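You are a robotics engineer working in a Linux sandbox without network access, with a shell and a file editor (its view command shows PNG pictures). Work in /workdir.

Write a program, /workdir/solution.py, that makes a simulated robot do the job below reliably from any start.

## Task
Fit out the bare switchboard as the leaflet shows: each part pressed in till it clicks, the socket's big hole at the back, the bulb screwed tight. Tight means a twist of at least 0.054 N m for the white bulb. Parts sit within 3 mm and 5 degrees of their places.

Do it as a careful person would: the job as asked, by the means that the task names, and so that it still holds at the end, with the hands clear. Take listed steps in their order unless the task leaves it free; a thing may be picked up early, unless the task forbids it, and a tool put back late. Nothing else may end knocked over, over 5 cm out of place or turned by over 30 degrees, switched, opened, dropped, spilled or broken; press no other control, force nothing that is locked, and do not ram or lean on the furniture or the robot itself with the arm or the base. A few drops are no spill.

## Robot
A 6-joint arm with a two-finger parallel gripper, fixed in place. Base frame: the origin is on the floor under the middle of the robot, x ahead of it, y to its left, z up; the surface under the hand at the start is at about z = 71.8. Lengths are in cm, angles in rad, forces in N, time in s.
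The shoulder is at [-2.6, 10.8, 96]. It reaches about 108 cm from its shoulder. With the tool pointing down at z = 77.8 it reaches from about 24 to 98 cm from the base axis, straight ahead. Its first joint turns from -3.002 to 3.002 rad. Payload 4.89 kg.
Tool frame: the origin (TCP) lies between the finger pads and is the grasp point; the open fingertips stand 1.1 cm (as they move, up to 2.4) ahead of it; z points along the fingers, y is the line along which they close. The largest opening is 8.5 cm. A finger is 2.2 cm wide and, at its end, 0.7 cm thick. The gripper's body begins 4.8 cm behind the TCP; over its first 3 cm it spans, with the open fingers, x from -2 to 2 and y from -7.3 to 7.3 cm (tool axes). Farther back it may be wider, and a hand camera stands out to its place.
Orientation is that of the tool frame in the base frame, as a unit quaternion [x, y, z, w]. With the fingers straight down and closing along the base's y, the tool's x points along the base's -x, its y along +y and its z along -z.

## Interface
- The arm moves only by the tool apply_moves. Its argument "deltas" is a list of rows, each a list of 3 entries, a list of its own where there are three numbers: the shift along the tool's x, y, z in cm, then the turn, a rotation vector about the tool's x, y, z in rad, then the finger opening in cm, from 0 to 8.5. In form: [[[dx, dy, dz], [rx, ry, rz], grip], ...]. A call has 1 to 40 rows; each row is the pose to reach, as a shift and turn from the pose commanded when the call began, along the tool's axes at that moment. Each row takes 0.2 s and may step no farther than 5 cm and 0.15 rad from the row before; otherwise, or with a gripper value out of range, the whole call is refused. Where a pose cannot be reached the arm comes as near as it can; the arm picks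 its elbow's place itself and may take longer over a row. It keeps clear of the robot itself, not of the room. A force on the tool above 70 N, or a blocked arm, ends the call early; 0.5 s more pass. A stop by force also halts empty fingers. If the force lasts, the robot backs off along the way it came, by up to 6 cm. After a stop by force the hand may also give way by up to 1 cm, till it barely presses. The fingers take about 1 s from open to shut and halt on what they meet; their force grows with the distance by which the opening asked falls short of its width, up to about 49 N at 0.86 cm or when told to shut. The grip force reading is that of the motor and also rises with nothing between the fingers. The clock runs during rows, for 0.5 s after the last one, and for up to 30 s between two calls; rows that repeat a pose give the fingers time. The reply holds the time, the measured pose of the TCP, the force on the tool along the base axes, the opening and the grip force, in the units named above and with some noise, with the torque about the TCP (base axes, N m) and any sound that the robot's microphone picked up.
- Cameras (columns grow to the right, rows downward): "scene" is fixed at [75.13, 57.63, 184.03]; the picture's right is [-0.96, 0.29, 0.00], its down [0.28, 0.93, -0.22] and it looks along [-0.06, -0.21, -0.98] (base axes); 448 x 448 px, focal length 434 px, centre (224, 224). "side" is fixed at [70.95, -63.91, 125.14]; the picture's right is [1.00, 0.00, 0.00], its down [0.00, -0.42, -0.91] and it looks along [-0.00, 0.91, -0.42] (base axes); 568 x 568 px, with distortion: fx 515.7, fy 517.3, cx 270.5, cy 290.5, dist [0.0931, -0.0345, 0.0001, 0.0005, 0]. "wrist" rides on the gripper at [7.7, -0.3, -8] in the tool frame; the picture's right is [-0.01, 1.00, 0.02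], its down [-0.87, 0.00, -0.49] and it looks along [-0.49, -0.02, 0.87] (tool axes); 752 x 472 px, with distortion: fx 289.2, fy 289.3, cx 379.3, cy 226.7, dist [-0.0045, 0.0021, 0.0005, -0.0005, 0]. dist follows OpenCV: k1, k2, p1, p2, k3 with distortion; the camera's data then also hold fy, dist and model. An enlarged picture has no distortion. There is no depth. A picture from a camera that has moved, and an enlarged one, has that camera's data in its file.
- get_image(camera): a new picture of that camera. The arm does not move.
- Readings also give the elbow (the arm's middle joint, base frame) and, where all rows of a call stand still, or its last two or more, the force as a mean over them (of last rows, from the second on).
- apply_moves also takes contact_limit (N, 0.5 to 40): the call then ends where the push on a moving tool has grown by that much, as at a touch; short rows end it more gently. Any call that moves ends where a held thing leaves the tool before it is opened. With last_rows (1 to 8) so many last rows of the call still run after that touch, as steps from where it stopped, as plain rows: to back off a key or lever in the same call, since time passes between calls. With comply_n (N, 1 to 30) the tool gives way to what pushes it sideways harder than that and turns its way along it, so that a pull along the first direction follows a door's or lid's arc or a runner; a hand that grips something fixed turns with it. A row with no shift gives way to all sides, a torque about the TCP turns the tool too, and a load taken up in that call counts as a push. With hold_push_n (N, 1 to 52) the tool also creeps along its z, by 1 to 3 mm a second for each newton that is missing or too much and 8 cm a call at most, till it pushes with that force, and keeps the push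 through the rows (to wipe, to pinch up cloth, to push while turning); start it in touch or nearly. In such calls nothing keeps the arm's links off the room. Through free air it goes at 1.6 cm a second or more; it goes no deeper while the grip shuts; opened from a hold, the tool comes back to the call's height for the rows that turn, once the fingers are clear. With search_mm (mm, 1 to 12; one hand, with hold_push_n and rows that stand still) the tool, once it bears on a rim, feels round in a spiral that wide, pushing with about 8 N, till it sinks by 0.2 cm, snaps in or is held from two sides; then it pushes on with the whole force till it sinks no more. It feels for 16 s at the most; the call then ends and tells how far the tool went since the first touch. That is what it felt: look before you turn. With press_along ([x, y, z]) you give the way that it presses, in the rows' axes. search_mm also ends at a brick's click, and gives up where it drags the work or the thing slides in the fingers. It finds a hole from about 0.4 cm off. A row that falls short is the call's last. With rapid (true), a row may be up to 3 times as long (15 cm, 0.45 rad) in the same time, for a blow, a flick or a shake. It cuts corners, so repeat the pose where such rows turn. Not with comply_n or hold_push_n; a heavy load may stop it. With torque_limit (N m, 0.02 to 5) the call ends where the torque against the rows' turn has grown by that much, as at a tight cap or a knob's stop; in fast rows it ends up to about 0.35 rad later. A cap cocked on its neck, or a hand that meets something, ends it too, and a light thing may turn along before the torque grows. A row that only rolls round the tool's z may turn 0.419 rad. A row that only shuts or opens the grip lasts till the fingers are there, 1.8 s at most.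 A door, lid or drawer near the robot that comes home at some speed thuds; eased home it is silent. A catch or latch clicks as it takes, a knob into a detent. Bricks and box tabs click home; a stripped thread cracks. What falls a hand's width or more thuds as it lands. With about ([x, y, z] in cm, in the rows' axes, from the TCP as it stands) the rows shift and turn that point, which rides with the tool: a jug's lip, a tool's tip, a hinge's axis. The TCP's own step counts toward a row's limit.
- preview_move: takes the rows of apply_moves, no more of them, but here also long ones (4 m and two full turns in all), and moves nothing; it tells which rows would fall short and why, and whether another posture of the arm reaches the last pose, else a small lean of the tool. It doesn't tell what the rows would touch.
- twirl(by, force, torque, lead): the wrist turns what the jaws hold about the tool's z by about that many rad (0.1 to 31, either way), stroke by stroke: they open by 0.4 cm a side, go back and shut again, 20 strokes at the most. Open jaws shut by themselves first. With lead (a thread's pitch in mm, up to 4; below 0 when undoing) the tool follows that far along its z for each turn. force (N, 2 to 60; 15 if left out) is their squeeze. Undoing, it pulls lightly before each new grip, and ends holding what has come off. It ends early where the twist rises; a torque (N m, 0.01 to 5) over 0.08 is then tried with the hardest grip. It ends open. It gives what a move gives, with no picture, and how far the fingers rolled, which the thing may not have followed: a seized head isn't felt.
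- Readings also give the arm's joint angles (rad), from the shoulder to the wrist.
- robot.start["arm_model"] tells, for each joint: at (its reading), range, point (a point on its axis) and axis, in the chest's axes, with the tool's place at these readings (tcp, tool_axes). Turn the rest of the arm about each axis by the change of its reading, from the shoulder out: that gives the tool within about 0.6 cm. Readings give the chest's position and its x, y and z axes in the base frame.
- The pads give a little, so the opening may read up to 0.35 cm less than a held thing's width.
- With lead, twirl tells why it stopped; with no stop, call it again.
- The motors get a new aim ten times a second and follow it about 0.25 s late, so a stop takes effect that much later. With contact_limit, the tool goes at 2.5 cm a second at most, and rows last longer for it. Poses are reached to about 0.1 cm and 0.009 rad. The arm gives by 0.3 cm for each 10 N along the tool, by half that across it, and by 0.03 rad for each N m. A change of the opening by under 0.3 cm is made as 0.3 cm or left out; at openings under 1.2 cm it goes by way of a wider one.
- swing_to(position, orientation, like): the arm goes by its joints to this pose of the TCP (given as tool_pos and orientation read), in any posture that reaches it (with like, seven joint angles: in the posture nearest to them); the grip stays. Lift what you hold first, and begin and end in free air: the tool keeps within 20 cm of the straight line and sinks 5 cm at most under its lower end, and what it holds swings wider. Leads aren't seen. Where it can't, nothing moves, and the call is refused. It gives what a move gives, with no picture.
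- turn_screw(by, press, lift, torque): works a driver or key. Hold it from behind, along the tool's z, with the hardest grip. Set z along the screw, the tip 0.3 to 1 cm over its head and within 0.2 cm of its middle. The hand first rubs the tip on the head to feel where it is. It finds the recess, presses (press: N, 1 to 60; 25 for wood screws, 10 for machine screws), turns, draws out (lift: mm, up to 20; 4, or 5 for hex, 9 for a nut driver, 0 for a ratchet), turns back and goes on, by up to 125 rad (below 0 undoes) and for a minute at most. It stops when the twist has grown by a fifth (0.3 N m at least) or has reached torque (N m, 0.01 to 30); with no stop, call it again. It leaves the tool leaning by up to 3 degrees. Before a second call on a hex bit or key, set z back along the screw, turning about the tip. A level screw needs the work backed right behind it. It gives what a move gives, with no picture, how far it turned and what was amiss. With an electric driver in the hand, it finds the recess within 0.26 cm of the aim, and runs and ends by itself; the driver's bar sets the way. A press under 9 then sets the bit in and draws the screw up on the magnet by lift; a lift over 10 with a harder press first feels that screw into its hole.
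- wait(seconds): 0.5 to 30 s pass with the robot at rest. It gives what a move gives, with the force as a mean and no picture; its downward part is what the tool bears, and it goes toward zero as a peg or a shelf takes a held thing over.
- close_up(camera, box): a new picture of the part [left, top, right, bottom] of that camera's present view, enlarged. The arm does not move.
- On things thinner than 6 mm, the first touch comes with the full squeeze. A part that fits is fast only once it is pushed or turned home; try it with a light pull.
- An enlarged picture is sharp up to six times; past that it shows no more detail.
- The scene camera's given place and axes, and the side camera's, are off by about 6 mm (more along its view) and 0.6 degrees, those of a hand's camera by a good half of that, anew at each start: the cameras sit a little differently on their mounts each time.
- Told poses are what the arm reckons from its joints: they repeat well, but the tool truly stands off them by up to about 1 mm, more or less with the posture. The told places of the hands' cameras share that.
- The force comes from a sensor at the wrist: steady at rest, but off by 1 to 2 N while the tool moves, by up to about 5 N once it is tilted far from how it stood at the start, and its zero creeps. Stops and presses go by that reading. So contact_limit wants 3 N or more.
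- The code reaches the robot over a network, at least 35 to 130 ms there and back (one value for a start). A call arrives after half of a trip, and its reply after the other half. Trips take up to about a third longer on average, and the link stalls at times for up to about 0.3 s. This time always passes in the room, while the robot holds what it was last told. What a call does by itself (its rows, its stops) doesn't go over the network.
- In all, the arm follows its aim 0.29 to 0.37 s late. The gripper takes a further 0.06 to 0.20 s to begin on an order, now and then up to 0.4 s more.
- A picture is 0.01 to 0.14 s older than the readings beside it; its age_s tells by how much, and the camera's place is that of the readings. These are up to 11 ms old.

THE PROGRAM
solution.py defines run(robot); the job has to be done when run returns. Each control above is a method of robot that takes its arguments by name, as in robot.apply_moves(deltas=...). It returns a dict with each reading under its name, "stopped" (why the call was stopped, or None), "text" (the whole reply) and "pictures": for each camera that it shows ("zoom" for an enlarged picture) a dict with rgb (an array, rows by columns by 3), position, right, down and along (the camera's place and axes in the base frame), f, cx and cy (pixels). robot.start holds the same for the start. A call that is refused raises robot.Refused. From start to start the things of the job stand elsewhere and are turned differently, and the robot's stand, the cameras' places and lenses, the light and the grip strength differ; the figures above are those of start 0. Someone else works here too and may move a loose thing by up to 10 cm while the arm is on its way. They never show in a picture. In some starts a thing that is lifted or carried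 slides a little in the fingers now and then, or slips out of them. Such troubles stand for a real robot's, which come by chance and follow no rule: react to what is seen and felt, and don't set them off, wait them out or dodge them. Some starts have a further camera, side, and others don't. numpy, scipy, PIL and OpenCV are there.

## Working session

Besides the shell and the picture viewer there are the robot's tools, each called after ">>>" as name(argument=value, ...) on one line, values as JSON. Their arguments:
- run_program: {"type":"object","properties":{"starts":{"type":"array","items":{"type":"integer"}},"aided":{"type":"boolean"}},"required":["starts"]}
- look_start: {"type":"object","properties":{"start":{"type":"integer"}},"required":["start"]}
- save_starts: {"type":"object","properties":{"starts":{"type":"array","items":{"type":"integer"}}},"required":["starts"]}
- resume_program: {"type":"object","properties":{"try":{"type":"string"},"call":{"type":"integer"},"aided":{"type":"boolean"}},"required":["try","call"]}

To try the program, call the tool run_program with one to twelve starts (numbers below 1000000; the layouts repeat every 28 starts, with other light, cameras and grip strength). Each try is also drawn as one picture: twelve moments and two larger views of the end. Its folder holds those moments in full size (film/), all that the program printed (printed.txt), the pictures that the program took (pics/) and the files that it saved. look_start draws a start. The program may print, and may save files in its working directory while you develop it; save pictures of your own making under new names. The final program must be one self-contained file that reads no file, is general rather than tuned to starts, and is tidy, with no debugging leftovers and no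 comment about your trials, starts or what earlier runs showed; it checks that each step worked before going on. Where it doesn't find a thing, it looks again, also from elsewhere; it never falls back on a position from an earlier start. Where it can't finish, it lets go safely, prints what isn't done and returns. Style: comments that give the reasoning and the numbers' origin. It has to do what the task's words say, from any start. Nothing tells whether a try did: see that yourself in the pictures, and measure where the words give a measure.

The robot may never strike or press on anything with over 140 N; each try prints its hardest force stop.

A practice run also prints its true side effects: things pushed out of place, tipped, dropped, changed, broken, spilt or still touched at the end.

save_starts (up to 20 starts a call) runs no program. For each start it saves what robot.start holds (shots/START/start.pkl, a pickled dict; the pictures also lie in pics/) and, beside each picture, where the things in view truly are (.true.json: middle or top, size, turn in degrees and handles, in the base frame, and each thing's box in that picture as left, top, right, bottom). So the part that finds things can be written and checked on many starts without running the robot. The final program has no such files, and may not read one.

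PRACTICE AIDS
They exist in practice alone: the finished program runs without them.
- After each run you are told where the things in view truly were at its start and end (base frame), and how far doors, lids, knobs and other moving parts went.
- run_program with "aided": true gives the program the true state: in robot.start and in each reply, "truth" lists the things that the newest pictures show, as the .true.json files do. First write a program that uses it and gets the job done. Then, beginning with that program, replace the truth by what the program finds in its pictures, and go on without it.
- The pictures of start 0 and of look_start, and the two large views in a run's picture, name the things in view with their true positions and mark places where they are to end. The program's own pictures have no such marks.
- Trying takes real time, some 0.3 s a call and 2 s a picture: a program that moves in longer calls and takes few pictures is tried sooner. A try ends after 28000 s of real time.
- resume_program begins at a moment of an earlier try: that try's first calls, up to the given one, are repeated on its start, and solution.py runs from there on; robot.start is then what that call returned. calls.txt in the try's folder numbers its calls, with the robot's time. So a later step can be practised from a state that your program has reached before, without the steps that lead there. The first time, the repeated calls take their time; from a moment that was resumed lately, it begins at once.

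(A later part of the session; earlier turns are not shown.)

```bash
cd /workdir && sed -n 520,1000p solution.py
```

```text
        self.strength = np.clip(((peak * likely)[rows, best] - 0.08) / 0.35, 0, 1)  # grain alone gives about 0.1
        self.miss = offset / density

    def support(self, tolerance):
        """For each edge piece, from 0 to 1, how plainly the picture shows it just there."""
        return self.strength * np.exp(-0.5 * (self.miss / tolerance) ** 2)

    def errors(self, T, camera=None, scale=1.0):
        camera = self.view.pose if camera is None else camera
        return (apply(inverse(camera) @ T, self.local * scale) * self.plane).sum(1)


def hidden(points, eye, others):
    """Which points are behind one of the others, given as (shape, pose)."""
    result = np.zeros(len(points), bool)
    for shape, T in others:
        near = np.flatnonzero(norm(np.cross(unit(points - eye), apply(T, shape.middle) - eye), axis=1) < shape.radius)
        if len(near):
            result[near] |= shape.hides(apply(inverse(T), points[near]), apply(inverse(T), eye))
    return result


def fit_pose(shape, T, views, reaches, others=(), slack=(0.5, 0.5, 0.5, 2, 2, 2), axes=np.eye(3)):
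    """Move a shape till its edges lie on those in the views, seeking them within ever less reach.
    slack tells how far the pose given may be wrong: three turns and three shifts, in the axes given."""
    first = T
    frame = np.kron(np.eye(2), axes)
    prior = frame @ np.diag(1 / np.square(slack)) @ frame.T
    for reach in reaches:
        seen = [Edges(shape, T, view, reach, others) for view in views]
        planes = np.vstack([e.plane @ e.view.pose[:3, :3].T for e in seen])
        local = np.vstack([e.local for e in seen]) - shape.middle
        trust = np.concatenate([e.strength * e.length for e in seen])
        for spread in (reach / 2, reach / 4, reach / 5):
            error = np.concatenate([e.errors(T) for e in seen])
            # Stray edges count for little, and none for more than the models are worth: half a millimetre.
            weight = trust / (1 + (error / spread) ** 2) / (spread ** 2 + 0.05 ** 2)
            slope = np.hstack([np.cross(local @ T[:3, :3].T, planes), planes])
            middle = apply(T, shape.middle)
            strayed = np.r_[turn_vector(T[:3, :3] @ first[:3, :3].T), middle - apply(first, shape.middle)]
            step = -np.linalg.solve(slope.T * weight @ slope + prior, slope.T @ (weight * error) + prior @ strayed)
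            T = shifted(turned(T, step[:3], middle), step[3:])
    return T


def edge_share(shape, T, views, tolerance, least=1.0, inner=1.0):
    """The share of a shape's edges that the views bear out, counted on at least so many cm of them.
    inner is the weight of edges within one piece of plastic, which often don't show."""
    seen = [Edges(shape, T, view, 2.5 * tolerance) for view in views]
    weights = np.concatenate([e.length * np.where(e.bounds | (e.colour == "wood"), 1, inner) for e in seen])
    return np.concatenate([e.support(tolerance) for e in seen]) @ weights / max(least, weights.sum())


# ------------------------------------------------------------------ finding the large things

LEVEL = (0.003, 0.003, 0.2, 2, 2, 0.1)  # slack for a thing that stands flat on the table
UPRIGHT = (0.0001, 0.0001, 0.3, 2, 2, 2)  # and for one that stands straight at any height


def find_outlines(view, outlines, middle, radius, scales, yaws, cell=0.35):
    """The likeliest (pose, scale) of a wooden thing's outlines, level at the height of middle and within radius
    of it. The picture is redrawn as if seen from straight above, where each turn and size is one correlation."""
    half = int((norm(outlines[0][:, :2], axis=1).max() + 1.5) * max(scales) / cell) + 2
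    steps = np.arange(-int(radius / cell) - half, int(radius / cell) + half + 1) * cell
    ground = np.dstack([*np.meshgrid(steps, steps), np.zeros((len(steps),) * 2)]) + middle
    pixels = view.project(ground).astype(np.float32)
    blur = 1 if view.density(middle) * cell < 3 else 2
    above = cv2.remap(view.tone(blur), pixels[..., 0], pixels[..., 1], cv2.INTER_LINEAR,
                      borderMode=cv2.BORDER_REPLICATE)
    shown = cv2.erode(view.shows(pixels).astype(np.uint8), None)
    warmth = above[..., 0] / above[..., 2]  # wood is redder than the grey counter, whatever the colour cast
    wood = np.clip((warmth - np.percentile(warmth, 30)) / 0.12, 0, 1) * shown
    features = np.dstack([line_map(above, shown, 1.1), wood]).astype(np.float32)
    points, ways, _ = map(np.array, zip(*[piece for outline in outlines for piece in along_outline(outline, cell)]))
    rim, rim_ways, _ = map(np.array, zip(*along_outline(outlines[0], cell)))
    found = []
    for scale, yaw in itertools.product(scales, yaws):
        R = turn(Z * yaw)
        pattern = np.zeros((2 * half + 1, 2 * half + 1, 3), np.float32)
        for places, channels, values in ((points, slice(2), doubled(ways @ R[:2].T)),
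                                         (rim + 1.2 * np.cross(Z, rim_ways), 2, 1),
                                         (rim - 1.2 * np.cross(Z, rim_ways), 2, -0.5)):
            column, row = np.rint(places @ R[:2].T * scale / cell).astype(int).T + half
            np.add.at(pattern, (row, column, channels), values)
        _, score, _, (column, row) = cv2.minMaxLoc(cv2.matchTemplate(features, pattern, cv2.TM_CCORR))
        found.append((score, pose(R, ground[row + half, column + half]), scale))
    return [item[1:] for item in sorted(found, key=lambda item: -item[0])[:8]]


@functools.lru_cache(None)
def board_shape(scale, count=0):
    """The board with so many of its parts fitted."""
    solids, marks = list(BOARD_SOLIDS), list(BOARD_MARKS)
    for name, seat in STEPS[:count]:
        kind = KINDS[name]
        solids += [(colour, corners + seat)
                   for colour, corners in kind["solids"] if corners[:, 2].max() > kind["depth"] + 0.05]
        marks += [(colour, outline + seat) for colour, outline in kind["marks"]]
    return Shape(solids, marks, scale, 0.5)


def fit_board(views, T, shape, reaches, slack=(0.004, 0.004, 0.2, 2, 2, 2)):
    """The board's (share of edges seen, pose) near a guess. The share is about 0.8 on it, under 0.45 elsewhere."""
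    pixel = 1 / views[0].density(T[:3, 3])
    T = fit_pose(shape, T, views, [max(reach, 1.5 * pixel) for reach in reaches], slack=slack)
    return edge_share(shape, T, views, max(0.08, 0.6 * pixel), least=12, inner=0.2), T


def find_board(view, middle, radius, scales, count=0):
    """The board's (share of edges seen, pose, scale), with so many parts fitted."""
    fits, outlines = [], [oblong(26, 16, 0)] + BOARD_HOLES[count:]
    for guess, scale in find_outlines(view, outlines, middle, radius, scales, np.radians(range(0, 360, 4))):
        for half_turn in (0, np.pi):
            T = guess @ pose(turn(Z * half_turn))
            fits.append((*fit_board([view], T, board_shape(scale, count), (1, 0.6, 0.4, 0.15)), scale))
    return max(fits, key=lambda item: item[0])


def find_tray(view, middle, radius, scale):
    """The tray's (share of edges seen, pose); middle lies on the table."""
    shape, fits = Shape(TRAY_SOLIDS, (), scale, 0.7), []
    for T, _ in find_outlines(view, TRAY_OUTLINES, middle + Z, radius, [scale], np.radians(range(0, 360, 3))):
        for half_turn in (0, np.pi):
            guess = shifted(T, -Z) @ pose(turn(Z * half_turn))
            guess = fit_pose(shape, guess, [view], (1, 0.6, 0.4, 0.3), slack=LEVEL)
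            fits.append((edge_share(shape, guess, [view], 0.15, least=150), guess))
    return max(fits, key=lambda item: item[0])


def find_leaflet(view, middle, radius):
    """The leaflet's (share of edges seen, pose, scale), facing the robot; middle lies on the table."""
    places = grid(*[np.arange(-radius, radius, 1.4)] * 2, [0]) + middle
    corners = LEAFLET_CARD[[0, 2, 6, 4]]
    points, ways, _ = map(np.array, zip(*along_outline(corners, 4)))
    inner = points + 0.12 * (corners.mean(0) - points)
    paper = (view.rgb.min(2) > 0.7 * view.rgb.max(2)) & (view.rgb.max(2) > 1.2 * np.median(view.rgb))
    paper, grey = cv2.blur(np.float32(paper), (7, 7)), cv2.blur(np.float32(view.rgb.min(2)), (3, 3))
    found = []
    for scale, yaw in itertools.product((0.93, 0.97, 1.02, 1.06),
                                        heading(middle) - np.pi / 2 + np.radians(np.arange(-60, 70, 5))):
        R = turn(Z * yaw)
        rim = places[:, None] + scale * points @ R.T
        pixels = view.project(rim)
        lines = view.at(view.lines(0.7 * view.density(middle)), pixels)
        agree = (lines * doubled(view.project(rim + ways @ R.T) - pixels)).sum(2)
        pale = view.at(paper, view.project(places[:, None] + scale * inner @ R.T))
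        score = ((agree + 0.5 * pale - 0.3) * view.shows(pixels)).mean(1)
        found.append((score.max(), pose(R, places[score.argmax()]), scale))
    fits = []
    for (_, T, rough), change in itertools.product(sorted(found, key=lambda item: -item[0])[:6],
                                                   np.linspace(-0.04, 0.04, 5)):
        scale = rough + change
        card = Shape([("white", LEAFLET_CARD)], (), scale, 1.0)
        T = fit_pose(card, T, [view], (2.5, 1.5, 0.8, 0.5), slack=LEVEL)
        # The counter's edge can pass for the card's lower one, but the strip behind it is a fifth duller than paper.
        strip, core = (view.at(grey, view.project(apply(T, scale * spots)))
                       for spots in (inner[points[:, 2] < 0.1], (points + corners.mean(0)) / 2))
        dullness = max(0, 0.9 - np.percentile(strip, 70) / np.percentile(core + 1, 80))
        fits.append((edge_share(card, T, [view], 0.25, least=100) - 1.5 * dullness, T, scale))
    return max(fits, key=lambda item: item[0])


# ------------------------------------------------------------------ telling the parts


@functools.lru_cache(None)
def part_shape(name, scale, spacing=0.3):
    return Shape(KINDS[name]["solids"], KINDS[name]["marks"], scale, spacing)


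class Part:
    def __init__(self, name, scale, T, score=0.0):
        self.name, self.scale, self.pose, self.score = name, scale, T, score
        self.kind, self.shape = KINDS[name], part_shape(name, scale)

    @property
    def middle(self):
        return apply(self.pose, self.shape.middle)

    def at(self, T):
        return Part(self.name, self.scale, T, self.score)

    def distance(self, points):
        return self.shape.distance(apply(inverse(self.pose), np.atleast_2d(points)))

    def likeness(self, views, others=()):
        """From 0 to 1, how well the views show the part just so, by its outlines and by its colours."""
        shape, edges, colours = self.shape, np.zeros(2), np.zeros(2)
        for view in views:
            tolerance = max(0.07, 1.4 / view.density(self.middle))
            seen = Edges(shape, self.pose, view, 2.5 * tolerance, others)
            # Edges within one colour, and those of dark plastic in its own shadow, often don't show.
            weight = seen.length * np.where(seen.bounds, 1, 0.2) * np.where(seen.colour == "dark", 0.4, 1)
            edges += seen.support(tolerance) @ weight, weight.sum()
            index = shape.patches_seen(apply(inverse(self.pose), view.eye))
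            points = apply(self.pose, shape.patch[index])
            pixels = view.project(points)
            shown = view.shows(pixels) & ~hidden(points, view.eye, others)
            near = pixels[:, None] + circle(2, 0, n=4)[:, :2]  # colours mix at borders
            right = view.at(view.colours, near).any(1)[np.arange(len(index)), shape.patch_hue[index]]
            colours += (right & shown).sum(), shown.sum()
        return (edges[0] / max(edges[1], 1.2 * shape.radius * len(views))
                * min(1, 1.04 * colours[0] / max(colours[1], 1)) ** 1.5
                * 0.8 ** sum(self.name == "knob" and self.shows_other_end(view) for view in views))

    def shows_other_end(self, view):
        """Whether the knob faces the view with its other end. Its outline hardly tells that, but its bore does:
        it has under half the brightness of the foot round it, whereas the top is even to a few percent."""
        facing = unit(apply(inverse(self.pose), view.eye) - self.shape.middle)[2]
        z = 2 * self.shape.middle[2] * (facing > 0)
        core, ring = (view.at(view.tone(), view.project(apply(self.pose, circle(radius, z)))).mean(1) ** 2
                      for radius in (0.2, 0.8))
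        share = core.min() / np.percentile(ring, 15)
        return facing > 0.3 and share < 0.6 or facing < -0.3 and share > 0.9

    def refit(self, views, reaches, others=(), **options):
        part = self.at(fit_pose(self.shape, self.pose, views, reaches, others, **options))
        part.score = part.likeness(views, others)
        return part


def ranked(parts):
    return sorted(parts, key=lambda part: -part.score)


def obstacles(parts):
    return [(part.shape, part.pose) for part in parts]


class Spotter:
    """Finds the parts in a pair of views. support is the Ground that they may lie on, sockets are the places
    where they may stand sunk into it, and others are the (shape, pose) of what may hide them."""

    # Colour, size in cm and least strength of the blobs; a red switch is to be told before its white rim.
    BLOBS = (("red", 0.8, 0.2), ("vivid", 0.7, 0.15), ("blue", 1, 0.3), ("bright", 1.1, 0.22), ("dark", 0.9, 0.14))

    def __init__(self, views, support, sockets, others, scale):
        self.views, self.support, self.sockets, self.others, self.scale = views, support, sockets, others, scale

    def shows(self, point, margin):
        return all(view.shows(view.project(point + circle(margin, 0, n=8))).all() for view in self.views)

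    def blobs(self, middle, radius, cell=0.25):
        """(colour, place) of each blob of a part's size that both views show within radius of middle."""
        steps = np.arange(-radius - 3, radius + 3, cell)
        places = np.dstack([*np.meshgrid(steps, steps), np.zeros((len(steps),) * 2)]) + middle
        places[..., 2] = self.support.level(places) + 1.8

        def smooth(layers, spread):
            return cv2.GaussianBlur(np.mean(layers, 0, dtype=np.float32), (0, 0), spread / cell)

        hues = np.array([view.at(view.colours, view.project(places)) for view in self.views])
        shade = [-2 * np.log(view.at(view.tone(), view.project(places)).max(2)) for view in self.views]
        shade = np.maximum(shade, min(np.percentile(shade, 25), -np.log(90)))  # white counts as no brighter than wood
        for colour, spread, least in self.BLOBS:
            if colour == "dark":  # the knob is only a little darker than the counter round it
                strength = smooth(shade, spread) - smooth(shade, 2.5)
            else:
                strength = smooth(hues[..., HUES.index(colour)], spread)
            peaks = (strength == cv2.dilate(strength, np.ones((11, 11)))) & (strength > least)
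            for place in places[peaks][np.argsort(-strength[peaks])]:
                if norm((place - middle)[:2]) < radius and self.shows(place, 1.8):
                    yield colour, place

    def possible(self, part):
        """1 for a part that rests on its support; less if it floats or is sunk into it."""
        corners = apply(part.pose, part.shape.corners)
        levels = self.support.level(corners[:, None] + circle(0.35, 0, n=4))
        sunk, floating = (levels.min(1) - corners[:, 2]).max(), (corners[:, 2] - levels.max(1)).min()
        foot = part.kind["depth"] * self.scale * (tilt(part.pose) < 0.7)  # it may be in a hole, or hang over an edge
        plugged = foot and norm((self.sockets - part.pose[:3, 3])[:, :2], axis=1).min() < 0.8 + 4 * tilt(part.pose)
        return (np.interp(sunk, (0.3, 0.7), (1, 1 if plugged else 0.85)) * np.interp(sunk - foot, (0.3, 0.7), (1, 0.7))
                * np.interp(floating, (0.3, 0.8), (1, 0.85)))

    def refine(self, guesses, reaches=(0.5, 0.35, 0.25, 0.15, 0.1)):
        parts = [guess.refit(self.views, reaches, self.others) for guess in ranked(guesses)[:8]]
        for part in parts[:]:
            if 0.005 < tilt(part.pose) < 0.3 and part.score > 0.45:  # most parts stand quite straight
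                straight = turned(part.pose, turn_vector(turn_onto(part.pose[:3, 2], Z)), part.middle)
                parts.append(part.at(straight).refit(self.views, (0.25, 0.15, 0.1), self.others, slack=UPRIGHT))
        for part in parts:
            part.score *= self.possible(part) * (1 if tilt(part.pose) < 0.005 else 0.95)
        return parts

    def place(self, name, turns, middle, reach=1.8):
        """The two likeliest of these orientations, each at its best place near middle and on any level there."""
        shape = part_shape(name, self.scale, 0.55)
        levels = list(np.unique(self.support.level(middle + grid((-2, 0, 2), (-2, 0, 2), [0])).round(1)))[:4]
        if norm((self.sockets - middle)[:, :2], axis=1).min() < 3:
            levels.append(levels[-1] - KINDS[name]["depth"] * self.scale)
        shifts = grid(*[np.arange(-reach, reach + 0.01, 0.3)] * 2, np.subtract(levels, levels[0]))
        found = []
        for R in turns:
            T = pose(R, np.r_[(middle - R @ shape.middle)[:2], levels[0] - (shape.corners @ R[2]).min()])
            score = np.mean([self.rough_likeness(shape, T, shifts, view) for view in self.views], 0)
            found.append(Part(name, self.scale, shifted(T, shifts[score.argmax()]), score.max()))
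        return ranked(found)[:2]

    @staticmethod
    def rough_likeness(shape, T, shifts, view):
        eye, centre = apply(inverse(T), view.eye), apply(T, shape.middle)
        moved = (view.project(centre + shifts) - view.project(centre))[:, None]
        index, bounds = shape.edges_seen(eye)
        index = index[bounds]
        pixels = view.project(apply(T, shape.point[index]))
        ways = view.project(apply(T, shape.point[index] + shape.tangent[index] * shape.length[index, None])) - pixels
        weight = norm(ways, axis=1) / max(1, norm(ways, axis=1).sum())
        lines = view.at(view.lines(0.17 * view.density(centre)), pixels + moved)
        index = shape.patches_seen(eye)
        hues = view.at(view.colours, view.project(apply(T, shape.patch[index])) + moved)
        return (lines.reshape(len(shifts), -1) @ (doubled(ways) * weight[:, None]).ravel()
                + 0.7 * hues[:, np.arange(len(index)), shape.patch_hue[index]].sum(1) / max(1, len(index)))

    def lying(self, name, up, middle):
        folds = KINDS[name]["folds"] if abs(up[2]) == 1 else 1
        yaws = np.arange(0, 2 * np.pi / folds - 0.01, np.radians(12)) if folds else [0]
        return self.place(name, [turn(Z * yaw) @ turn_onto(unit(up), Z) for yaw in yaws], middle)

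    def identify(self, names, middle, lost):
        """The part that best explains a blob. The usual ways of lying are tried first, then leaning and tumbled ones,
        and for a lost part every way."""
        fits = ranked(self.refine([guess for name in names for up in KINDS[name]["rests"]
                                   for guess in self.lying(name, up, middle)]))
        if fits[0].score < SURE:
            leans = [turn(lean * way) for lean in (0.25, 0.5) for way in circle(1, 0, n=8)]
            fits = ranked(fits + self.refine([guess for fit in fits[:4] for guess in self.place(
                fit.name, [R @ fit.pose[:3, :3] for R in leans], fit.middle, 0.9)]))
        if fits[0].score < SURE:
            fits = ranked(fits + self.refine([guess for name in names for up in TUMBLED[KINDS[name]["folds"]]
                                              for guess in self.lying(name, up, middle)]))
        if fits[0].score < SURE and lost in names:
            ups = ([np.sin(a) * X + np.cos(a) * Z for a in np.radians(range(15, 180, 15))] if KINDS[lost]["folds"] == 0
                   else rounded(np.zeros((1, 3)), 1))
            fits = ranked(fits + self.refine([guess for up in ups for guess in self.lying(lost, up, middle)]))
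        best = fits[0]
        axis = Z if best.kind["folds"] else X
        twins = [best.at(best.pose @ turned(pose(), axis * angle, best.shape.middle * Z))
                 for angle in np.radians(best.kind.get("twins", ()))]
        return ranked([best] + self.refine(twins))[0]

    def parts(self, names, middle, radius, expected, known=(), lost=None):
        """The parts of these names within radius of middle, and the places of bright things that are none.
        Expected parts are only checked, known ones left alone.
        A lost part may show any of its sides and may stand on a known one, so it is sought in all blobs."""
        found = [part for guess in expected for part in ranked(self.refine([guess], (0.3, 0.15, 0.1)))[:1]
                 if part.score > SURE]
        self.others, strange = self.others + obstacles(found), []

        def among(parts, place):
            return any(part.distance(place + np.outer((-2.2, -1, 0, 1, 3), Z)).min() < 0.3 for part in parts)

        for colour, place in self.blobs(middle, radius):
            if among(found, place):
                continue
            likely = [name for name in names
                      if name == lost or colour in KINDS[name]["blob"] and not among(known, place)]
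            part = self.identify(likely, place, lost) if likely else None
            # Eggshells resemble the bulb, and fitted parts resemble loose ones, so these cases need more proof.
            if (part and part.score > LIKELY + 0.08 * (part.name == "bulb" or among(known, place))
                    and all(other.distance(part.middle) > 0 for other in found)
                    and all(other.distance(part.middle + 0.8 * Z) > 0.2 for other in known)):
                found.append(part)
                self.others += obstacles([part])
            elif colour != "dark" and not among(known, place):
                strange.append(place)
        return found, [place for place in strange if all(part.distance(place) > 1 for part in [*found, *known])]


# ------------------------------------------------------------------ the arm


class Arm:
    """Absolute moves on top of the robot's relative rows, and the kinematics of its elbow-up posture."""

    ROW_SHIFT, ROW_TURN = 4.5, 0.135  # a row may step 5 cm and 0.15 rad

    def __init__(self, robot):
        self.robot, self.state, self.opening = robot, robot.start, WIDE_OPEN
        self.aim, self.zero, self.clicks = self.pose, np.zeros(3), 0
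        self.pops = []  # where the hand was when a part was heard to come out of its catch
        model = robot.start["arm_model"]
        point, axis = np.array(model["point"]), np.array(model["axis"])
        self.base = point[0] + robot.start["chest position"]
        self.limits = np.array(model["range"]) + [0.06, -0.06]
        self.limits[1, 0] = -0.2  # leaning back any farther, the upper arm can meet the mast on the stand
        self.limits[2] = 0  # the readings list a joint that this arm lacks
        self.upper, self.fore = (norm(np.cross(point[i + 1] - point[i], axis[1])) for i in (2, 3))
        self.aside = (point[5] - point[0]) @ axis[1]
        self.wrist = abs((point[6] - point[5]) @ axis[5])
        self.hand = (model["tcp"] - point[5]) @ axis[6]

    @property
    def pose(self):
        return pose(Rotation.from_quat(self.state["orientation"]).as_matrix(), self.state["tool_pos"])

    @property
    def width(self):
        return self.state["grip_width"]

    @property
    def force(self):
        return np.array(self.state.get("mean force", self.state["contact_force"])) - self.zero

    def tare(self):
        """The force's zero creeps, and changes with the tool's tilt; call this at rest in free air."""
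        self.zero = self.zero + self.force

    def joints(self, T):
        """The joint angles for a tool pose, or for the nearest one if it lies too far."""
        wrist = T[:3, 3] - self.hand * T[:3, 2] - self.base
        pan = heading(wrist) - np.arcsin(min(1, self.aside / norm(wrist[:2])))
        out, side = np.array([np.cos(pan), np.sin(pan), 0]), np.array([-np.sin(pan), np.cos(pan), 0])
        link = unit(np.cross(T[:3, 2], side))
        far, up = (wrist - self.wrist * link) @ out, (wrist - self.wrist * link)[2]
        cosine = (far ** 2 + up ** 2 - self.upper ** 2 - self.fore ** 2) / (2 * self.upper * self.fore)
        bend = np.arccos(np.clip(cosine, -1, 1))
        lift = np.arctan2(far, up) - np.arctan2(self.fore * np.sin(bend), self.upper + self.fore * np.cos(bend))
        return np.array([pan, lift, 0, bend, lift + bend + np.arctan2(link[2], link @ out),
                         np.arccos(np.clip(T[:3, 2] @ side, -1, 1)), np.arctan2(link @ T[:3, 1], -link @ T[:3, 0])])

    def reaches(self, T, least_bend=0.3, leeway=0.0):
        """Whether the arm can work at a tool pose. An elbow bent by less than 0.3 rad gains under 1 cm of reach and
        follows poorly; with the hand near the wrist's own axis, small turns of the tool need large ones of joints."""
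        q, (low, high) = self.joints(T), self.limits.T
        return (((low - leeway <= q) & (q <= high + leeway)).all()
                and q[3] > least_bend and np.sin(q[5]) > 0.45 - 4 * leeway)

    def passes(self, T):
        """The same with some leeway, so that a pose at the very limit can always be left again."""
        return self.reaches(T, 0.15, 0.04)

    def orientation(self, q):
        out, side = np.array([np.cos(q[0]), np.sin(q[0]), 0]), np.array([-np.sin(q[0]), np.cos(q[0]), 0])
        rise = q[4] - q[1] - q[3]
        link = np.cos(rise) * out + np.sin(rise) * Z
        z = np.cross(side, link) * np.sin(q[5]) + side * np.cos(q[5])
        return np.column_stack([-link, np.cross(link, z), z]) @ turn(Z * q[6])

    def links(self, T):
        """Points along the axes of the wrist and the forearm, which are all within 6 cm of their axes."""
        q = self.joints(T)
        out, side = np.array([np.cos(q[0]), np.sin(q[0]), 0]), np.array([-np.sin(q[0]), np.cos(q[0]), 0])
        third = T[:3, 3] - self.hand * T[:3, 2]
        second = third - self.wrist * unit(np.cross(T[:3, 2], side))
        first = second - self.aside * side
        elbow = self.base + self.upper * (np.sin(q[1]) * out + np.cos(q[1]) * Z)
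        return np.vstack([np.linspace(a, b, n)
                          for a, b, n in ((third, second, 3), (second, first, 4), (first, elbow, 8))])

    def line(self, A, B, step=ROW_SHIFT):
        """Rows from A to B: the TCP goes straight, and the tool turns the way that its joints allow."""
        qa, qb = self.joints(A), self.joints(B)
        turns = [self.orientation(q) for q in np.linspace(qa, qb, 9)]
        angle = 8 * max(norm(turn_vector(a.T @ b)) for a, b in zip(turns, turns[1:]))
        n = int(max(norm(B[:3, 3] - A[:3, 3]) / step, angle / self.ROW_TURN)) + 1
        return [pose(self.orientation(qa + (qb - qa) * t), A[:3, 3] + (B - A)[:3, 3] * t)
                for t in np.arange(1, n) / n] + [B]

    def call(self, name, **arguments):
        self.state = getattr(self.robot, name)(**arguments)
        if "out of reach" in self.state["text"] and not self.state["stopped"]:
            self.state["stopped"] = "out of reach"
        self.aim = self.pose
        sounds = " ".join(line for line in self.state["text"].splitlines() if line.startswith("heard"))
        if "snap" in sounds or "click" in sounds:
            self.clicks += 1
            self.pops = [place for place in self.pops if norm((place - self.aim[:3, 3])[:2]) > 3.5]
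        if "pop" in sounds:
            self.pops.append(self.aim[:3, 3])
        return self.state

    def follow(self, poses, **options):
        """Go through the poses. Returns why the robot stopped, or None."""
        for i in range(0, len(poses), 22):  # 22 rows turn by less than pi, so their rotation vectors stay smooth
            start, goal = self.aim, poses[i:i + 22][-1]
            steps = [inverse(start) @ T for T in poses[i:i + 22]]
            rows = [[T[:3, 3].round(4).tolist(), turn_vector(T).round(5).tolist(), self.opening] for T in steps]
            if self.call("apply_moves", deltas=rows, **options)["stopped"] or "hold_push_n" in options:
                break
            # Rows count from the pose last commanded, which is not told. Unloaded, the tool stays within a
            # millimetre of it, so the measured pose slowly corrects the one reckoned here.
```

```bash
cd /workdir && sed -n 1000,1480p solution.py
```

```text
            # millimetre of it, so the measured pose slowly corrects the one reckoned here.
            off = np.r_[turn_vector(self.pose @ inverse(goal)), (self.pose - goal)[:3, 3]]
            share = 0 if norm(self.force) > 4 else 1 if norm(off[3:]) > 0.25 or norm(off[:3]) > 0.025 else 0.2
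            self.aim = shifted(turned(goal, share * off[:3], goal[:3, 3]), share * off[3:])
        return self.state["stopped"]

    def move(self, T, step=ROW_SHIFT, **options):
        return self.follow(self.line(self.aim, T, step), **options)

    def stay(self, rows=2, **options):
        return self.follow([self.aim] * rows, **options)

    def jaws(self, opening):
        self.opening = float(np.clip(opening, 0, WIDE_OPEN))
        self.stay()

    def rise(self, height, step=2.0):
        """Go straight up; at full stretch, come a little nearer to the robot on the way."""
        inward = unit((self.base - self.aim[:3, 3]) * [1, 1, 0])
        goals = [shifted(self.aim, height * Z + back * inward) for back in (0, 0.3, 0.6, 1.2, 2.5)]
        return self.move(next((T for T in goals if self.joints(T)[3] > 0.15), goals[-1]), step)

    def push(self, force, relieve=False, **options):
        """Press straight down, whichever way the tool leans. Under that load the arm also bends sideways and
        jams the part; to relieve that, the tool gives way by the 0.15 mm that each newton across it stands for."""
        if tilt(self.aim) < np.pi - 0.05:
            options["press_along"] = (-self.aim[2, :3]).round(4).tolist()
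        return self.follow([shifted(self.aim, relieve * self.force * [0.015, 0.015, 0])] * 5,
                           hold_push_n=force, **options)

    def ease(self):
        """Take the load off after a push: the arm is wound up by 1 cm for each 20 N."""
        for _ in range(5):
            if abs(self.force[2]) < 2.5:
                break
            self.follow([shifted(self.aim, Z * self.force[2] / 24)] * 3)
        self.aim = self.pose


# ------------------------------------------------------------------ the cameras


class Eyes:
    """Takes pictures as Views. mount is how the hand camera truly sits, against its told place;
    cast is the tint of its enlarged pictures."""

    def __init__(self, robot, arm):
        self.robot, self.arm, self.mount, self.cast = robot, arm, np.eye(4), 1.0
        self.lens = robot.get_image(camera="wrist")["pictures"]["wrist"]
        self.bracket = inverse(arm.pose) @ camera_pose(self.lens)
        # The clear field lies between the picture's top edge and the fingertips; angles are from the tool's z.
        place, along = self.bracket[:3, 3], self.bracket[:3, 2]
        top = np.arctan2(-along[0], along[2]) - np.arctan(self.lens["cy"] / self.lens["f"])
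        tips = np.arctan2(place[0] - PAD_WIDTH / 2, tip_reach(WIDE_OPEN) - place[2])
        self.field_middle, self.field_half = (tips + top) / 2, (tips - top) / 2

    def scene(self):
        return View(self.robot.get_image(camera="scene")["pictures"]["scene"])

    def wide(self):
        return self.from_hand(self.robot.get_image(camera="wrist")["pictures"]["wrist"])

    def zoom(self, point, radius):
        """An enlarged picture that shows radius above and below the point, and 1.6 times that to the sides."""
        lens, local = self.lens, apply(inverse(self.arm.pose @ self.bracket @ self.mount), point)
        size, depth = np.array(lens["rgb"].shape[1::-1]), max(local[2], 3)
        half = size * np.clip(radius * lens["f"] / depth / size[1], 1 / 12, 1 / 2)
        middle = np.clip([lens["cx"], lens["cy"]] + lens["f"] * local[:2] / depth, half, size - half)
        corners = [int(edge) for edge in (*(middle - half), *(middle + half))]
        return self.from_hand(self.robot.close_up(camera="wrist", box=corners)["pictures"]["zoom"])

    def from_hand(self, picture):
        view = View(picture, self.mount, self.cast)
        for low, high in hand_boxes(np.clip(self.arm.width, 0, WIDE_OPEN))[:12]:
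            view.cover(apply(self.tool(view), grid(*zip(low - 0.08, high + 0.08))))
        return view

    def tool(self, view):
        """The tool's pose when a view was taken, finer than the rounded readings tell it."""
        return view.told @ inverse(self.bracket)

    def vantage(self, point, distance, yaw, lean=0.0, side=0.0):
        """The tool pose that has a point in the clear field, side rad off its middle, with the tool leaning out."""
        R = turn(Z * yaw) @ DOWN @ turn(-Y * lean)
        sight = unit(np.array([-np.tan(self.field_middle), np.tan(side), 1]))
        return pose(R, point - R @ (sight * distance + self.bracket[:3, 3]))


# ------------------------------------------------------------------ what is in the way


class Ground:
    """The height of everything on the table, as a map. What is clear of it can also be reached from above."""

    CELL, HALF = 0.15, 480

    def __init__(self, middle, solids, known, berth=0.0):
        """solids are the corners of convex things; known are points round the part of the counter that was seen;
        berth is how far the arm and the body of the hand are to keep off them sideways."""
        self.origin = middle[:2] - self.HALF * self.CELL
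        outside = np.ones((2 * self.HALF,) * 2, np.uint8)
        cv2.fillConvexPoly(outside, cv2.convexHull(self.cells(known, clip=False).astype(np.int32)), 0)
        # Behind the work stand jars and a stove, which are not mapped: the ground there is taken to rise steeply.
        beyond = cv2.distanceTransform(outside, cv2.DIST_L2, 3) * self.CELL
        self.exact = (middle[2] + np.clip(2.5 * (beyond - 3), 0, 12.5)).astype(np.float32)
        for corners in solids:
            self.add(corners)
        self.tight = cv2.dilate(self.exact, np.ones((3, 3)))  # grown sideways by 1.5 mm
        disc = cv2.getStructuringElement(cv2.MORPH_ELLIPSE, (2 * round(berth / self.CELL) + 1,) * 2)
        self.wide = cv2.dilate(self.exact, disc)
        self.roomy = cv2.dilate(self.wide, np.ones((19, 19)))  # by 1.35 cm more, as fast moves cut corners

    def cells(self, points, clip=True):
        cells = np.rint((points[..., :2] - self.origin) / self.CELL).astype(int)
        return np.clip(cells, 0, 2 * self.HALF - 1) if clip else cells

    def add(self, corners):
        planes = np.unique(ConvexHull(corners).equations.round(5), axis=0)
        (x0, y0), (x1, y1) = self.cells(corners).min(0), self.cells(corners).max(0) + 1
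        flat = np.dstack(np.meshgrid(np.arange(x0, x1), np.arange(y0, y1))) * self.CELL + self.origin
        up = planes[:, 2] >= 0
        bound = -(flat @ planes[:, :2].T + planes[:, 3]) / np.where(up, np.maximum(planes[:, 2], 1e-7), planes[:, 2])
        top, bottom = bound[..., up].min(2), bound[..., ~up].max(2)
        window = self.exact[y0:y1, x0:x1]
        window[...] = np.where(top >= bottom, np.maximum(window, top), window)

    def level(self, points):
        return points[..., 2] - self.gaps(points, self.exact)

    def gaps(self, points, heights):
        cells = self.cells(points)
        return points[..., 2] - heights[cells[..., 1], cells[..., 0]]

    def hand_gap(self, T, opening):
        """How far the hand could sink before it comes too near to something; the fingers may come nearer."""
        fingers, rest = hand_points(round(opening, 1))
        return min(self.gaps(apply(T, fingers), self.tight).min() - 0.1,
                   self.gaps(apply(T, rest), self.wide).min() - 0.35)

    def arm_gap(self, links):
        skin = links[:, None] + 6 * unit(grid((-1, 0, 1), (-1, 0, 1), (-1, 0)))
        return self.gaps(skin, self.wide).min()


# ------------------------------------------------------------------ the workplace


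class Trouble(Exception):
    """A step did not work as planned."""


class NoWay(Trouble):
    """A move was not begun, as it has no room."""


class Lost(Trouble):
    """A thing was sought everywhere, in vain."""


class Bench:
    """What is known of the workplace, how it is found out, and how to get about in it."""

    def __init__(self, robot):
        self.arm = Arm(robot)
        self.eyes = Eyes(robot, self.arm)
        self.table, self.scale = ROUGH_TABLE, 1.0
        self.board = self.tray = self.leaflet = None
        self.loose, self.clutter = [], []  # Parts lying about; places of things that are no parts, such as eggshells
        self.felt = []  # places where a fingertip may have met something unseen
        self.picked = []  # places where parts have lain, so nothing else stands there
        self.fitted = []  # Parts, posed in the board's frame
        self.held = None  # a Part, posed in the tool frame

    # ---- the map

    def on_board(self, place):
        return apply(self.board, np.multiply(place, self.scale))

    def bearing(self, point):
        return heading(point - self.arm.base)

    def inward(self, point):
        return unit((self.arm.base - point) * [1, 1, 0])

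    @property
    def assembly(self):
        return board_shape(self.scale, len(self.fitted))

    def board_solids(self):
        return [apply(self.board, corners) for corners in self.assembly.solids]

    def tray_solids(self):
        return [] if self.tray is None else [apply(self.tray, corners * self.scale) for _, corners in TRAY_SOLIDS]

    def ground(self, without=None, with_board=True, berth=0.75):
        solids = self.leaflet + self.tray_solids() + (self.board_solids() if with_board else [])
        solids += [rod(1.6, -1.8, 1.3, n=8) + place for place in self.clutter]
        solids += [rod(0.4, -1, 0, n=8) + place for place in self.felt]
        solids += [apply(part.pose, corners)
                   for part in self.loose if part is not without for corners in part.shape.solids]
        known = [circle(45, 0) + self.arm.base, self.on_board(oblong(34, 22, 0))] + self.tray_solids()
        known += [circle(5, 0) + place for place in self.picked + [part.middle for part in self.loose]]
        middle = self.board[:3, 3] + 20 * self.inward(self.board[:3, 3])
        return Ground(np.r_[middle[:2], self.table], solids, np.vstack(known), berth)

    # ---- getting about

    def room(self, ground, T, heights):
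        """The height to spare under the hand, its load and the arm."""
        points = np.vstack(hand_points(round(float(np.clip(self.arm.width, 0, WIDE_OPEN)), 1)))[::3]
        if self.held:
            points = np.vstack([points, apply(self.held.pose, self.held.shape.corners)])
        return min(ground.gaps(apply(T, points), heights).min(), ground.arm_gap(self.arm.links(T)))

    def route(self, goal):
        """Rows to the goal: straight if that is clear, else up, across and down, as low as will do.
        Where there is no room for a wide berth, the rows are short, so that they cut no corners."""
        arm, ground, start = self.arm, self.ground(), self.arm.aim

        def clear(rows, heights, spare):
            return all(arm.passes(T) and self.room(ground, T, heights) > spare for T in rows)

        brisk = 2.2 if self.held else arm.ROW_SHIFT  # a part that slips out at speed tumbles far
        for heights, step in ((ground.roomy, brisk), (ground.wide, 1.5), (ground.tight, 0.8)):
            rows = arm.line(start, goal, step)
            if clear([start] + rows, heights, 1.5):
                return rows
            for lift, back in sorted(itertools.product((0, 2, 4, 7, 11, 16, 24), (0, 2, 6, 14, 25)), key=sum):
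                level = max(start[2, 3], goal[2, 3]) + lift
                a, b = (shifted(T, Z * (level - T[2, 3]) + back * self.inward(T[:3, 3])) for T in (start, goal))
                up, across, down = arm.line(start, a, 2.2), arm.line(a, b, step), arm.line(b, goal, 2)
                if clear([a] + across, heights, 1.5) and clear(up + down[:-1], ground.tight, 0):
                    return up + across + down
        raise NoWay("no clear way there")

    def travel(self, goal):
        stopped = self.arm.follow(self.route(goal) + [goal] * 2)
        if stopped:
            raise Trouble(f"stopped on the way: {stopped}")
        self.arm.tare()

    def go_to_any(self, poses):
        ground = self.ground()
        for T in poses:
            if self.arm.reaches(T) and self.room(ground, T, ground.roomy) > 2:
                with contextlib.suppress(NoWay):
                    return self.travel(T)
        raise NoWay("no place to look from")

    def look(self, point, radius, side=0.0, yaw=0.0):
        """Move to where the point is in clear view, and take its picture."""
        distance = max(20, radius / np.tan(self.eyes.field_half))
        self.go_to_any(self.eyes.vantage(point, distance + more, self.bearing(point) + yaw, lean, side)
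                       for more in (0, 6, 14) for lean in (0.1, 0.25, 0.4, 0.6))
        return self.zoom(point, radius)

    def zoom(self, point, radius):
        view = self.eyes.zoom(point, radius)
        for corners in self.held.shape.solids if self.held else ():
            view.cover(apply(self.eyes.tool(view) @ self.held.pose, rounded(corners, 0.08)))
        return view

    # ---- finding the large things

    def look_round(self):
        """Find the board and the leaflet from afar, measure board and camera from near, then find the tray."""
        start = self.arm.pose[:3, 3]
        for swing in (0, 0.5, -0.6):  # the arm may hide the board from the scene camera
            if swing:
                self.stand_back(self.bearing(start) + swing)
            scene = self.eyes.scene()
            middle = scene.on_level(scene.centre, self.table + BOARD_HEIGHT)
            share, self.board, self.scale = find_board(scene, middle, 50, SIZES)
            if share > 0.62:
                break
        front, leaflet = self.locate_leaflet()
        for _ in range(4):
            if self.calibrate():
                break
        else:
            raise Trouble("the switchboard was not found")
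        front.pose = front.told @ self.eyes.mount
        self.place_leaflet(front, leaflet, 6)
        self.locate_tray()

    def post(self, bearing, lean=0.0):
        """A tool pose over the counter's front edge, higher than anything on it."""
        R = turn(Z * bearing)
        return pose(R @ DOWN @ turn(-Y * lean), np.r_[(self.arm.base + 52 * R[:, 0])[:2], self.table + 35])

    def stand_back(self, bearing):
        """Look out over the counter from a post. The way there is an arc, since a straight one would fold
        the arm back against its mast."""
        first = self.bearing(self.arm.aim[:3, 3])
        angles = np.linspace(first, bearing, 1 + int(abs(bearing - first) / 0.35), endpoint=False)
        posts = [self.arm.aim] + [self.post(angle) for angle in angles] + [self.post(bearing, 0.55)] * 2
        self.arm.follow([T for a, b in zip(posts, posts[1:]) for T in self.arm.line(a, b)])

    def beside_board(self, swing):
        """The point on the table that lies so many rad round the robot from the board."""
        return self.arm.base + turn(Z * swing) @ (np.r_[self.board[:2, 3], self.table] - self.arm.base)

    def locate_leaflet(self):
        """The leaflet is the one tall thing near the work. Returns a view of it, and its place."""
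        for swing in (-0.4, 0.4, -0.7, -0.15):
            self.stand_back(self.bearing(self.beside_board(swing)))
            view = self.eyes.wide()
            place = self.place_leaflet(view, self.beside_board(swing), 30)
            if place is not None:
                return view, place
        raise Trouble("the leaflet was not found")

    def place_leaflet(self, view, near, radius):
        share, T, scale = find_leaflet(view, np.r_[near[:2], self.table], radius)
        if share < 0.52:
            return None
        self.leaflet = [apply(T, corners * scale) for corners in (LEAFLET_BULK, LEAFLET_FOOT)]
        return T[:3, 3]

    def calibrate(self):
        """Measure the board's pose and size and the camera's mount from five views with the wrist turned
        different ways. False if they disagree, as when the board was moved meanwhile."""
        self.eyes.mount = np.eye(4)
        views, found = [self.look(self.board[:3, 3], 16)], []
        share, board, scale = find_board(views[0], np.r_[self.board[:2, 3], self.table + BOARD_HEIGHT], 16, SIZES)
        if share < 0.5:
            return False
        # One view can't tell size from distance, so the table's rough height settles both for now.
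        eye = views[0].eye
        farther = (eye[2] - self.table) / (eye[2] - board[2, 3] + BOARD_HEIGHT * scale)
        middle, scale = eye + (board[:3, 3] - eye) * farther, round(scale * farther, 3)
        self.board, self.scale = levelled(pose(board[:3, :3], middle)), scale
        for yaw in (None, 0.3, 1.9, -1.3, -2.6):
            if yaw is not None:
                self.go_to_any(self.eyes.vantage(middle + back * self.inward(middle), distance,
                                                 self.bearing(middle) + yaw)
                               for distance in (19, 24, 30) for back in (0, 3, 6, 9, 13, 18))
                views.append(self.eyes.zoom(middle, 12))
            _, T, _ = find_board(views[-1], middle, 4, [scale])  # half a turn of the wrist doubles the mount's error
            T = fit_pose(board_shape(scale), T, views[-1:], (0.3, 0.15), slack=(0.02, 0.02, 0.1, 2, 2, 1))
            found.append(Edges(board_shape(scale), T, views[-1], 0.2))

        def unpack(x):
            return shifted(turned(self.board, Z * x[0], middle), x[1:4]), pose(turn(x[4:7]), x[7:10]), 1 + x[10]

        def misfit(x, spread):
            T, mount, growth = unpack(x)
            errors = np.concatenate([e.errors(T, e.view.told @ mount, growth) for e in found]) / spread
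            weights = np.concatenate([20 * e.strength * e.length / max(100, e.length.sum()) for e in found])
            # The mount is told to be off by about 0.35 cm and 0.007 rad.
            return np.r_[np.sign(errors) * np.sqrt(weights * np.log1p(errors ** 2)), x[4:7] / 0.007, x[7:10] / 0.35]

        x = np.zeros(11)
        for spread in (0.5, 0.1, 0.02):
            x = least_squares(misfit, x, args=(spread,)).x
        board, mount, growth = unpack(x)
        agreed = [(abs(e.errors(board, e.view.told @ mount, growth)) < 0.1) @ e.length / max(40, e.length.sum())
                  for e in found]
        if min(agreed) < 0.5:
            return False
        self.board, self.scale = board, round(scale * growth, 4)
        self.eyes.cast = np.median(np.vstack([view.greys() for view in views]), 0)  # the counter round it is grey
        self.table = board[2, 3] - BOARD_HEIGHT * self.scale
        # With the tool always down, the views can't tell the camera's height on it from the board's: a touch can.
        error = self.feel_board()
        if abs(error) > 1.3:
            return False
        self.board, self.table = shifted(board, Z * error), self.table + error
        self.eyes.mount = shifted(mount, -error * self.eyes.bracket[2, :3])
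        return edge_share(board_shape(self.scale), self.board, [self.look(middle, 10)], 0.1) > 0.6

    def feel_board(self):
        """How much higher than thought the board's top is, felt with shut fingers between its rows of holes."""
        arm, spot = self.arm, self.on_board((-1, -0.5, 0))
        yaw = self.bearing(spot) + wrap(2 * (heading(self.board[:, 0]) - self.bearing(spot) - np.pi / 2)) / 2
        arm.opening = 0.0
        leans = [turn(Z * yaw) @ DOWN @ turn(-Y * lean) for lean in (0, 0.15, 0.3, 0.5)]
        self.go_to_any(pose(R, spot + height * Z - tip_reach(0) * R[:, 2]) for height in (3, 5) for R in leans)
        arm.stay(3)
        arm.move(shifted(arm.aim, Z * (spot[2] + 1.2 + tip_reach(0) - arm.aim[2, 3])), 0.5, contact_limit=4)
        arm.move(shifted(arm.aim, -2.8 * Z), 0.15, contact_limit=4)
        tips = apply(arm.pose, oblong(PAD_WIDTH, 1, tip_reach(0)))[:, 2].min()
        arm.move(shifted(arm.pose, 5 * Z + self.inward(spot)), 2)
        arm.jaws(WIDE_OPEN)
        return tips - spot[2]

    def locate_tray(self):
        """Seek the tray on either side of the board, and confirm it in a view of its own."""
        for swing in (0.4, -0.4, 0.7, 0.0):
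            tray = pose(place=self.beside_board(swing) + 6 * self.inward(self.beside_board(swing)))
            for shown, radius in ((20, 24), (15, 8)):
                view = self.look(tray[:3, 3], shown)
                view.cover(self.on_board(box(26.6, 16.6, -3.6, 0)))
                share, tray = find_tray(view, np.r_[tray[:2, 3], self.table], radius, self.scale)
            if share > 0.5:
                self.tray = levelled(tray, self.table)
                return
        raise Trouble("the tray with the parts was not found")

    def check_board(self, *views):
        """Whether the views show the board still about where it was. If so, its pose is brought up to date.
        The fit leaves the height free: seen at a graze, the arm's error of 1 mm in it would pass for 3 mm sideways."""
        share, seen = max((fit_board(views, self.board, self.assembly, reaches + (0.25, 0.15, 0.08), LEVEL)
                           for reaches in ((), (0.9, 0.6, 0.4))), key=lambda item: item[0])
        if share > 0.55:
            self.board = levelled(seen, self.board[2, 3])
        return share > 0.55

    def require_board(self):
        view = self.zoom(self.arm.pose[:3, 3], 15)
        if not self.check_board(view):
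            raise Trouble("the switchboard is no longer where it was")
        return view

    def locate_board(self):
        """Make sure of the board's place from above; someone may have moved it."""
        for shown, side in ((13, 0), (13, 0.3), (20, -0.3), (13, 0), (13, 0.3)):
            view = self.look(self.board[:3, 3], shown, side)
            if self.check_board(view):
                return
            share, seen, _ = find_board(view, self.board[:3, 3], shown + 3, [self.scale], len(self.fitted))
            if share > 0.45:
                self.board = levelled(seen, self.board[2, 3])
        raise Trouble("the switchboard was not found again")

    # ---- finding the parts

    def wanted(self):
        return [name for name, _ in STEPS[len(self.fitted):]]

    def inspect(self, point, radius, lost=None):
        """Look at a spot from the left and the right, and bring the map of it up to date. Returns the parts seen."""
        views = [self.look(point, radius, side) for side in (0.35, -0.35)]
        support = Ground(np.r_[point[:2], self.table], self.tray_solids() + self.board_solids(), circle(200, 0))
        sockets = np.vstack([apply(self.tray, RACK_HOLES * self.scale), self.on_board([seat for _, seat in STEPS])])
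        others = [(self.assembly, self.board), (Shape(TRAY_SOLIDS, (), self.scale, 3), shifted(self.tray, -0.1 * Z))]
        spotter = Spotter(views, support, sockets, others, self.scale)

        def covered(place):
            return norm((place - point)[:2]) < 1.6 * radius - 1 and spotter.shows(place, 2.5)

        kept = [part for part in self.loose if not covered(part.middle)]
        known = kept + [part.at(self.board @ part.pose) for part in self.fitted]
        spotter.others += obstacles(kept)
        found, strange = spotter.parts(sorted(set(self.wanted())), point, 1.6 * radius,
                                       [part for part in self.loose if covered(part.middle)], known, lost)
        self.loose = found + [part for part in kept if all(other.distance(part.middle) > 0 for other in found)]
        strange += [place for place in self.clutter
                    if not covered(place) and all(part.distance(place) > 1 for part in found)]
        self.clutter = [place for place in strange if place[2] < self.board[2, 3]]  # none lies on the board
        return found

    def search(self, middle, enough, lost=None, spots=14):
        """Inspect spots ever farther round middle, till enough is found. The spots overlap by a part's size."""
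        inward = self.inward(middle)
        offsets = grid((0, 1, -1, 2, -2), (0, 1, -1, 2, -2)) @ [19 * np.cross(Z, inward), 12 * inward]
        for offset in sorted(offsets, key=norm)[:spots]:
            spot = np.r_[(middle + offset)[:2], self.table + 2]
            if not enough() and 40 < norm((spot - self.arm.base)[:2]) < 108:
                with contextlib.suppress(NoWay):
                    self.inspect(spot, 11, lost)

    def survey(self):
        def all_seen():
            seen = [part.name for part in self.loose]
            return all(seen.count(name) >= self.wanted().count(name) for name in self.wanted())
        self.search(self.tray[:3, 3], all_seen, spots=9)

    def find(self, name, last_seen):
        """A part of this name, freshly measured from near. If it is not where it was, seek it round there."""
        def candidates(parts):
            return sorted((part for part in parts if part.name == name), key=lambda part: norm(part.middle - last_seen))

        for sweep in range(4):
            for _ in range(3):
                for part in candidates(self.loose)[:1]:
                    seen = candidates(self.inspect(part.middle, 7 + 1.5 * sweep, name if sweep else None))
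                    if seen and norm(seen[0].middle - part.middle) < 6:
                        return seen[0]
                    self.loose, last_seen = [other for other in self.loose if other is not part], part.middle
            if sweep < 3:
```

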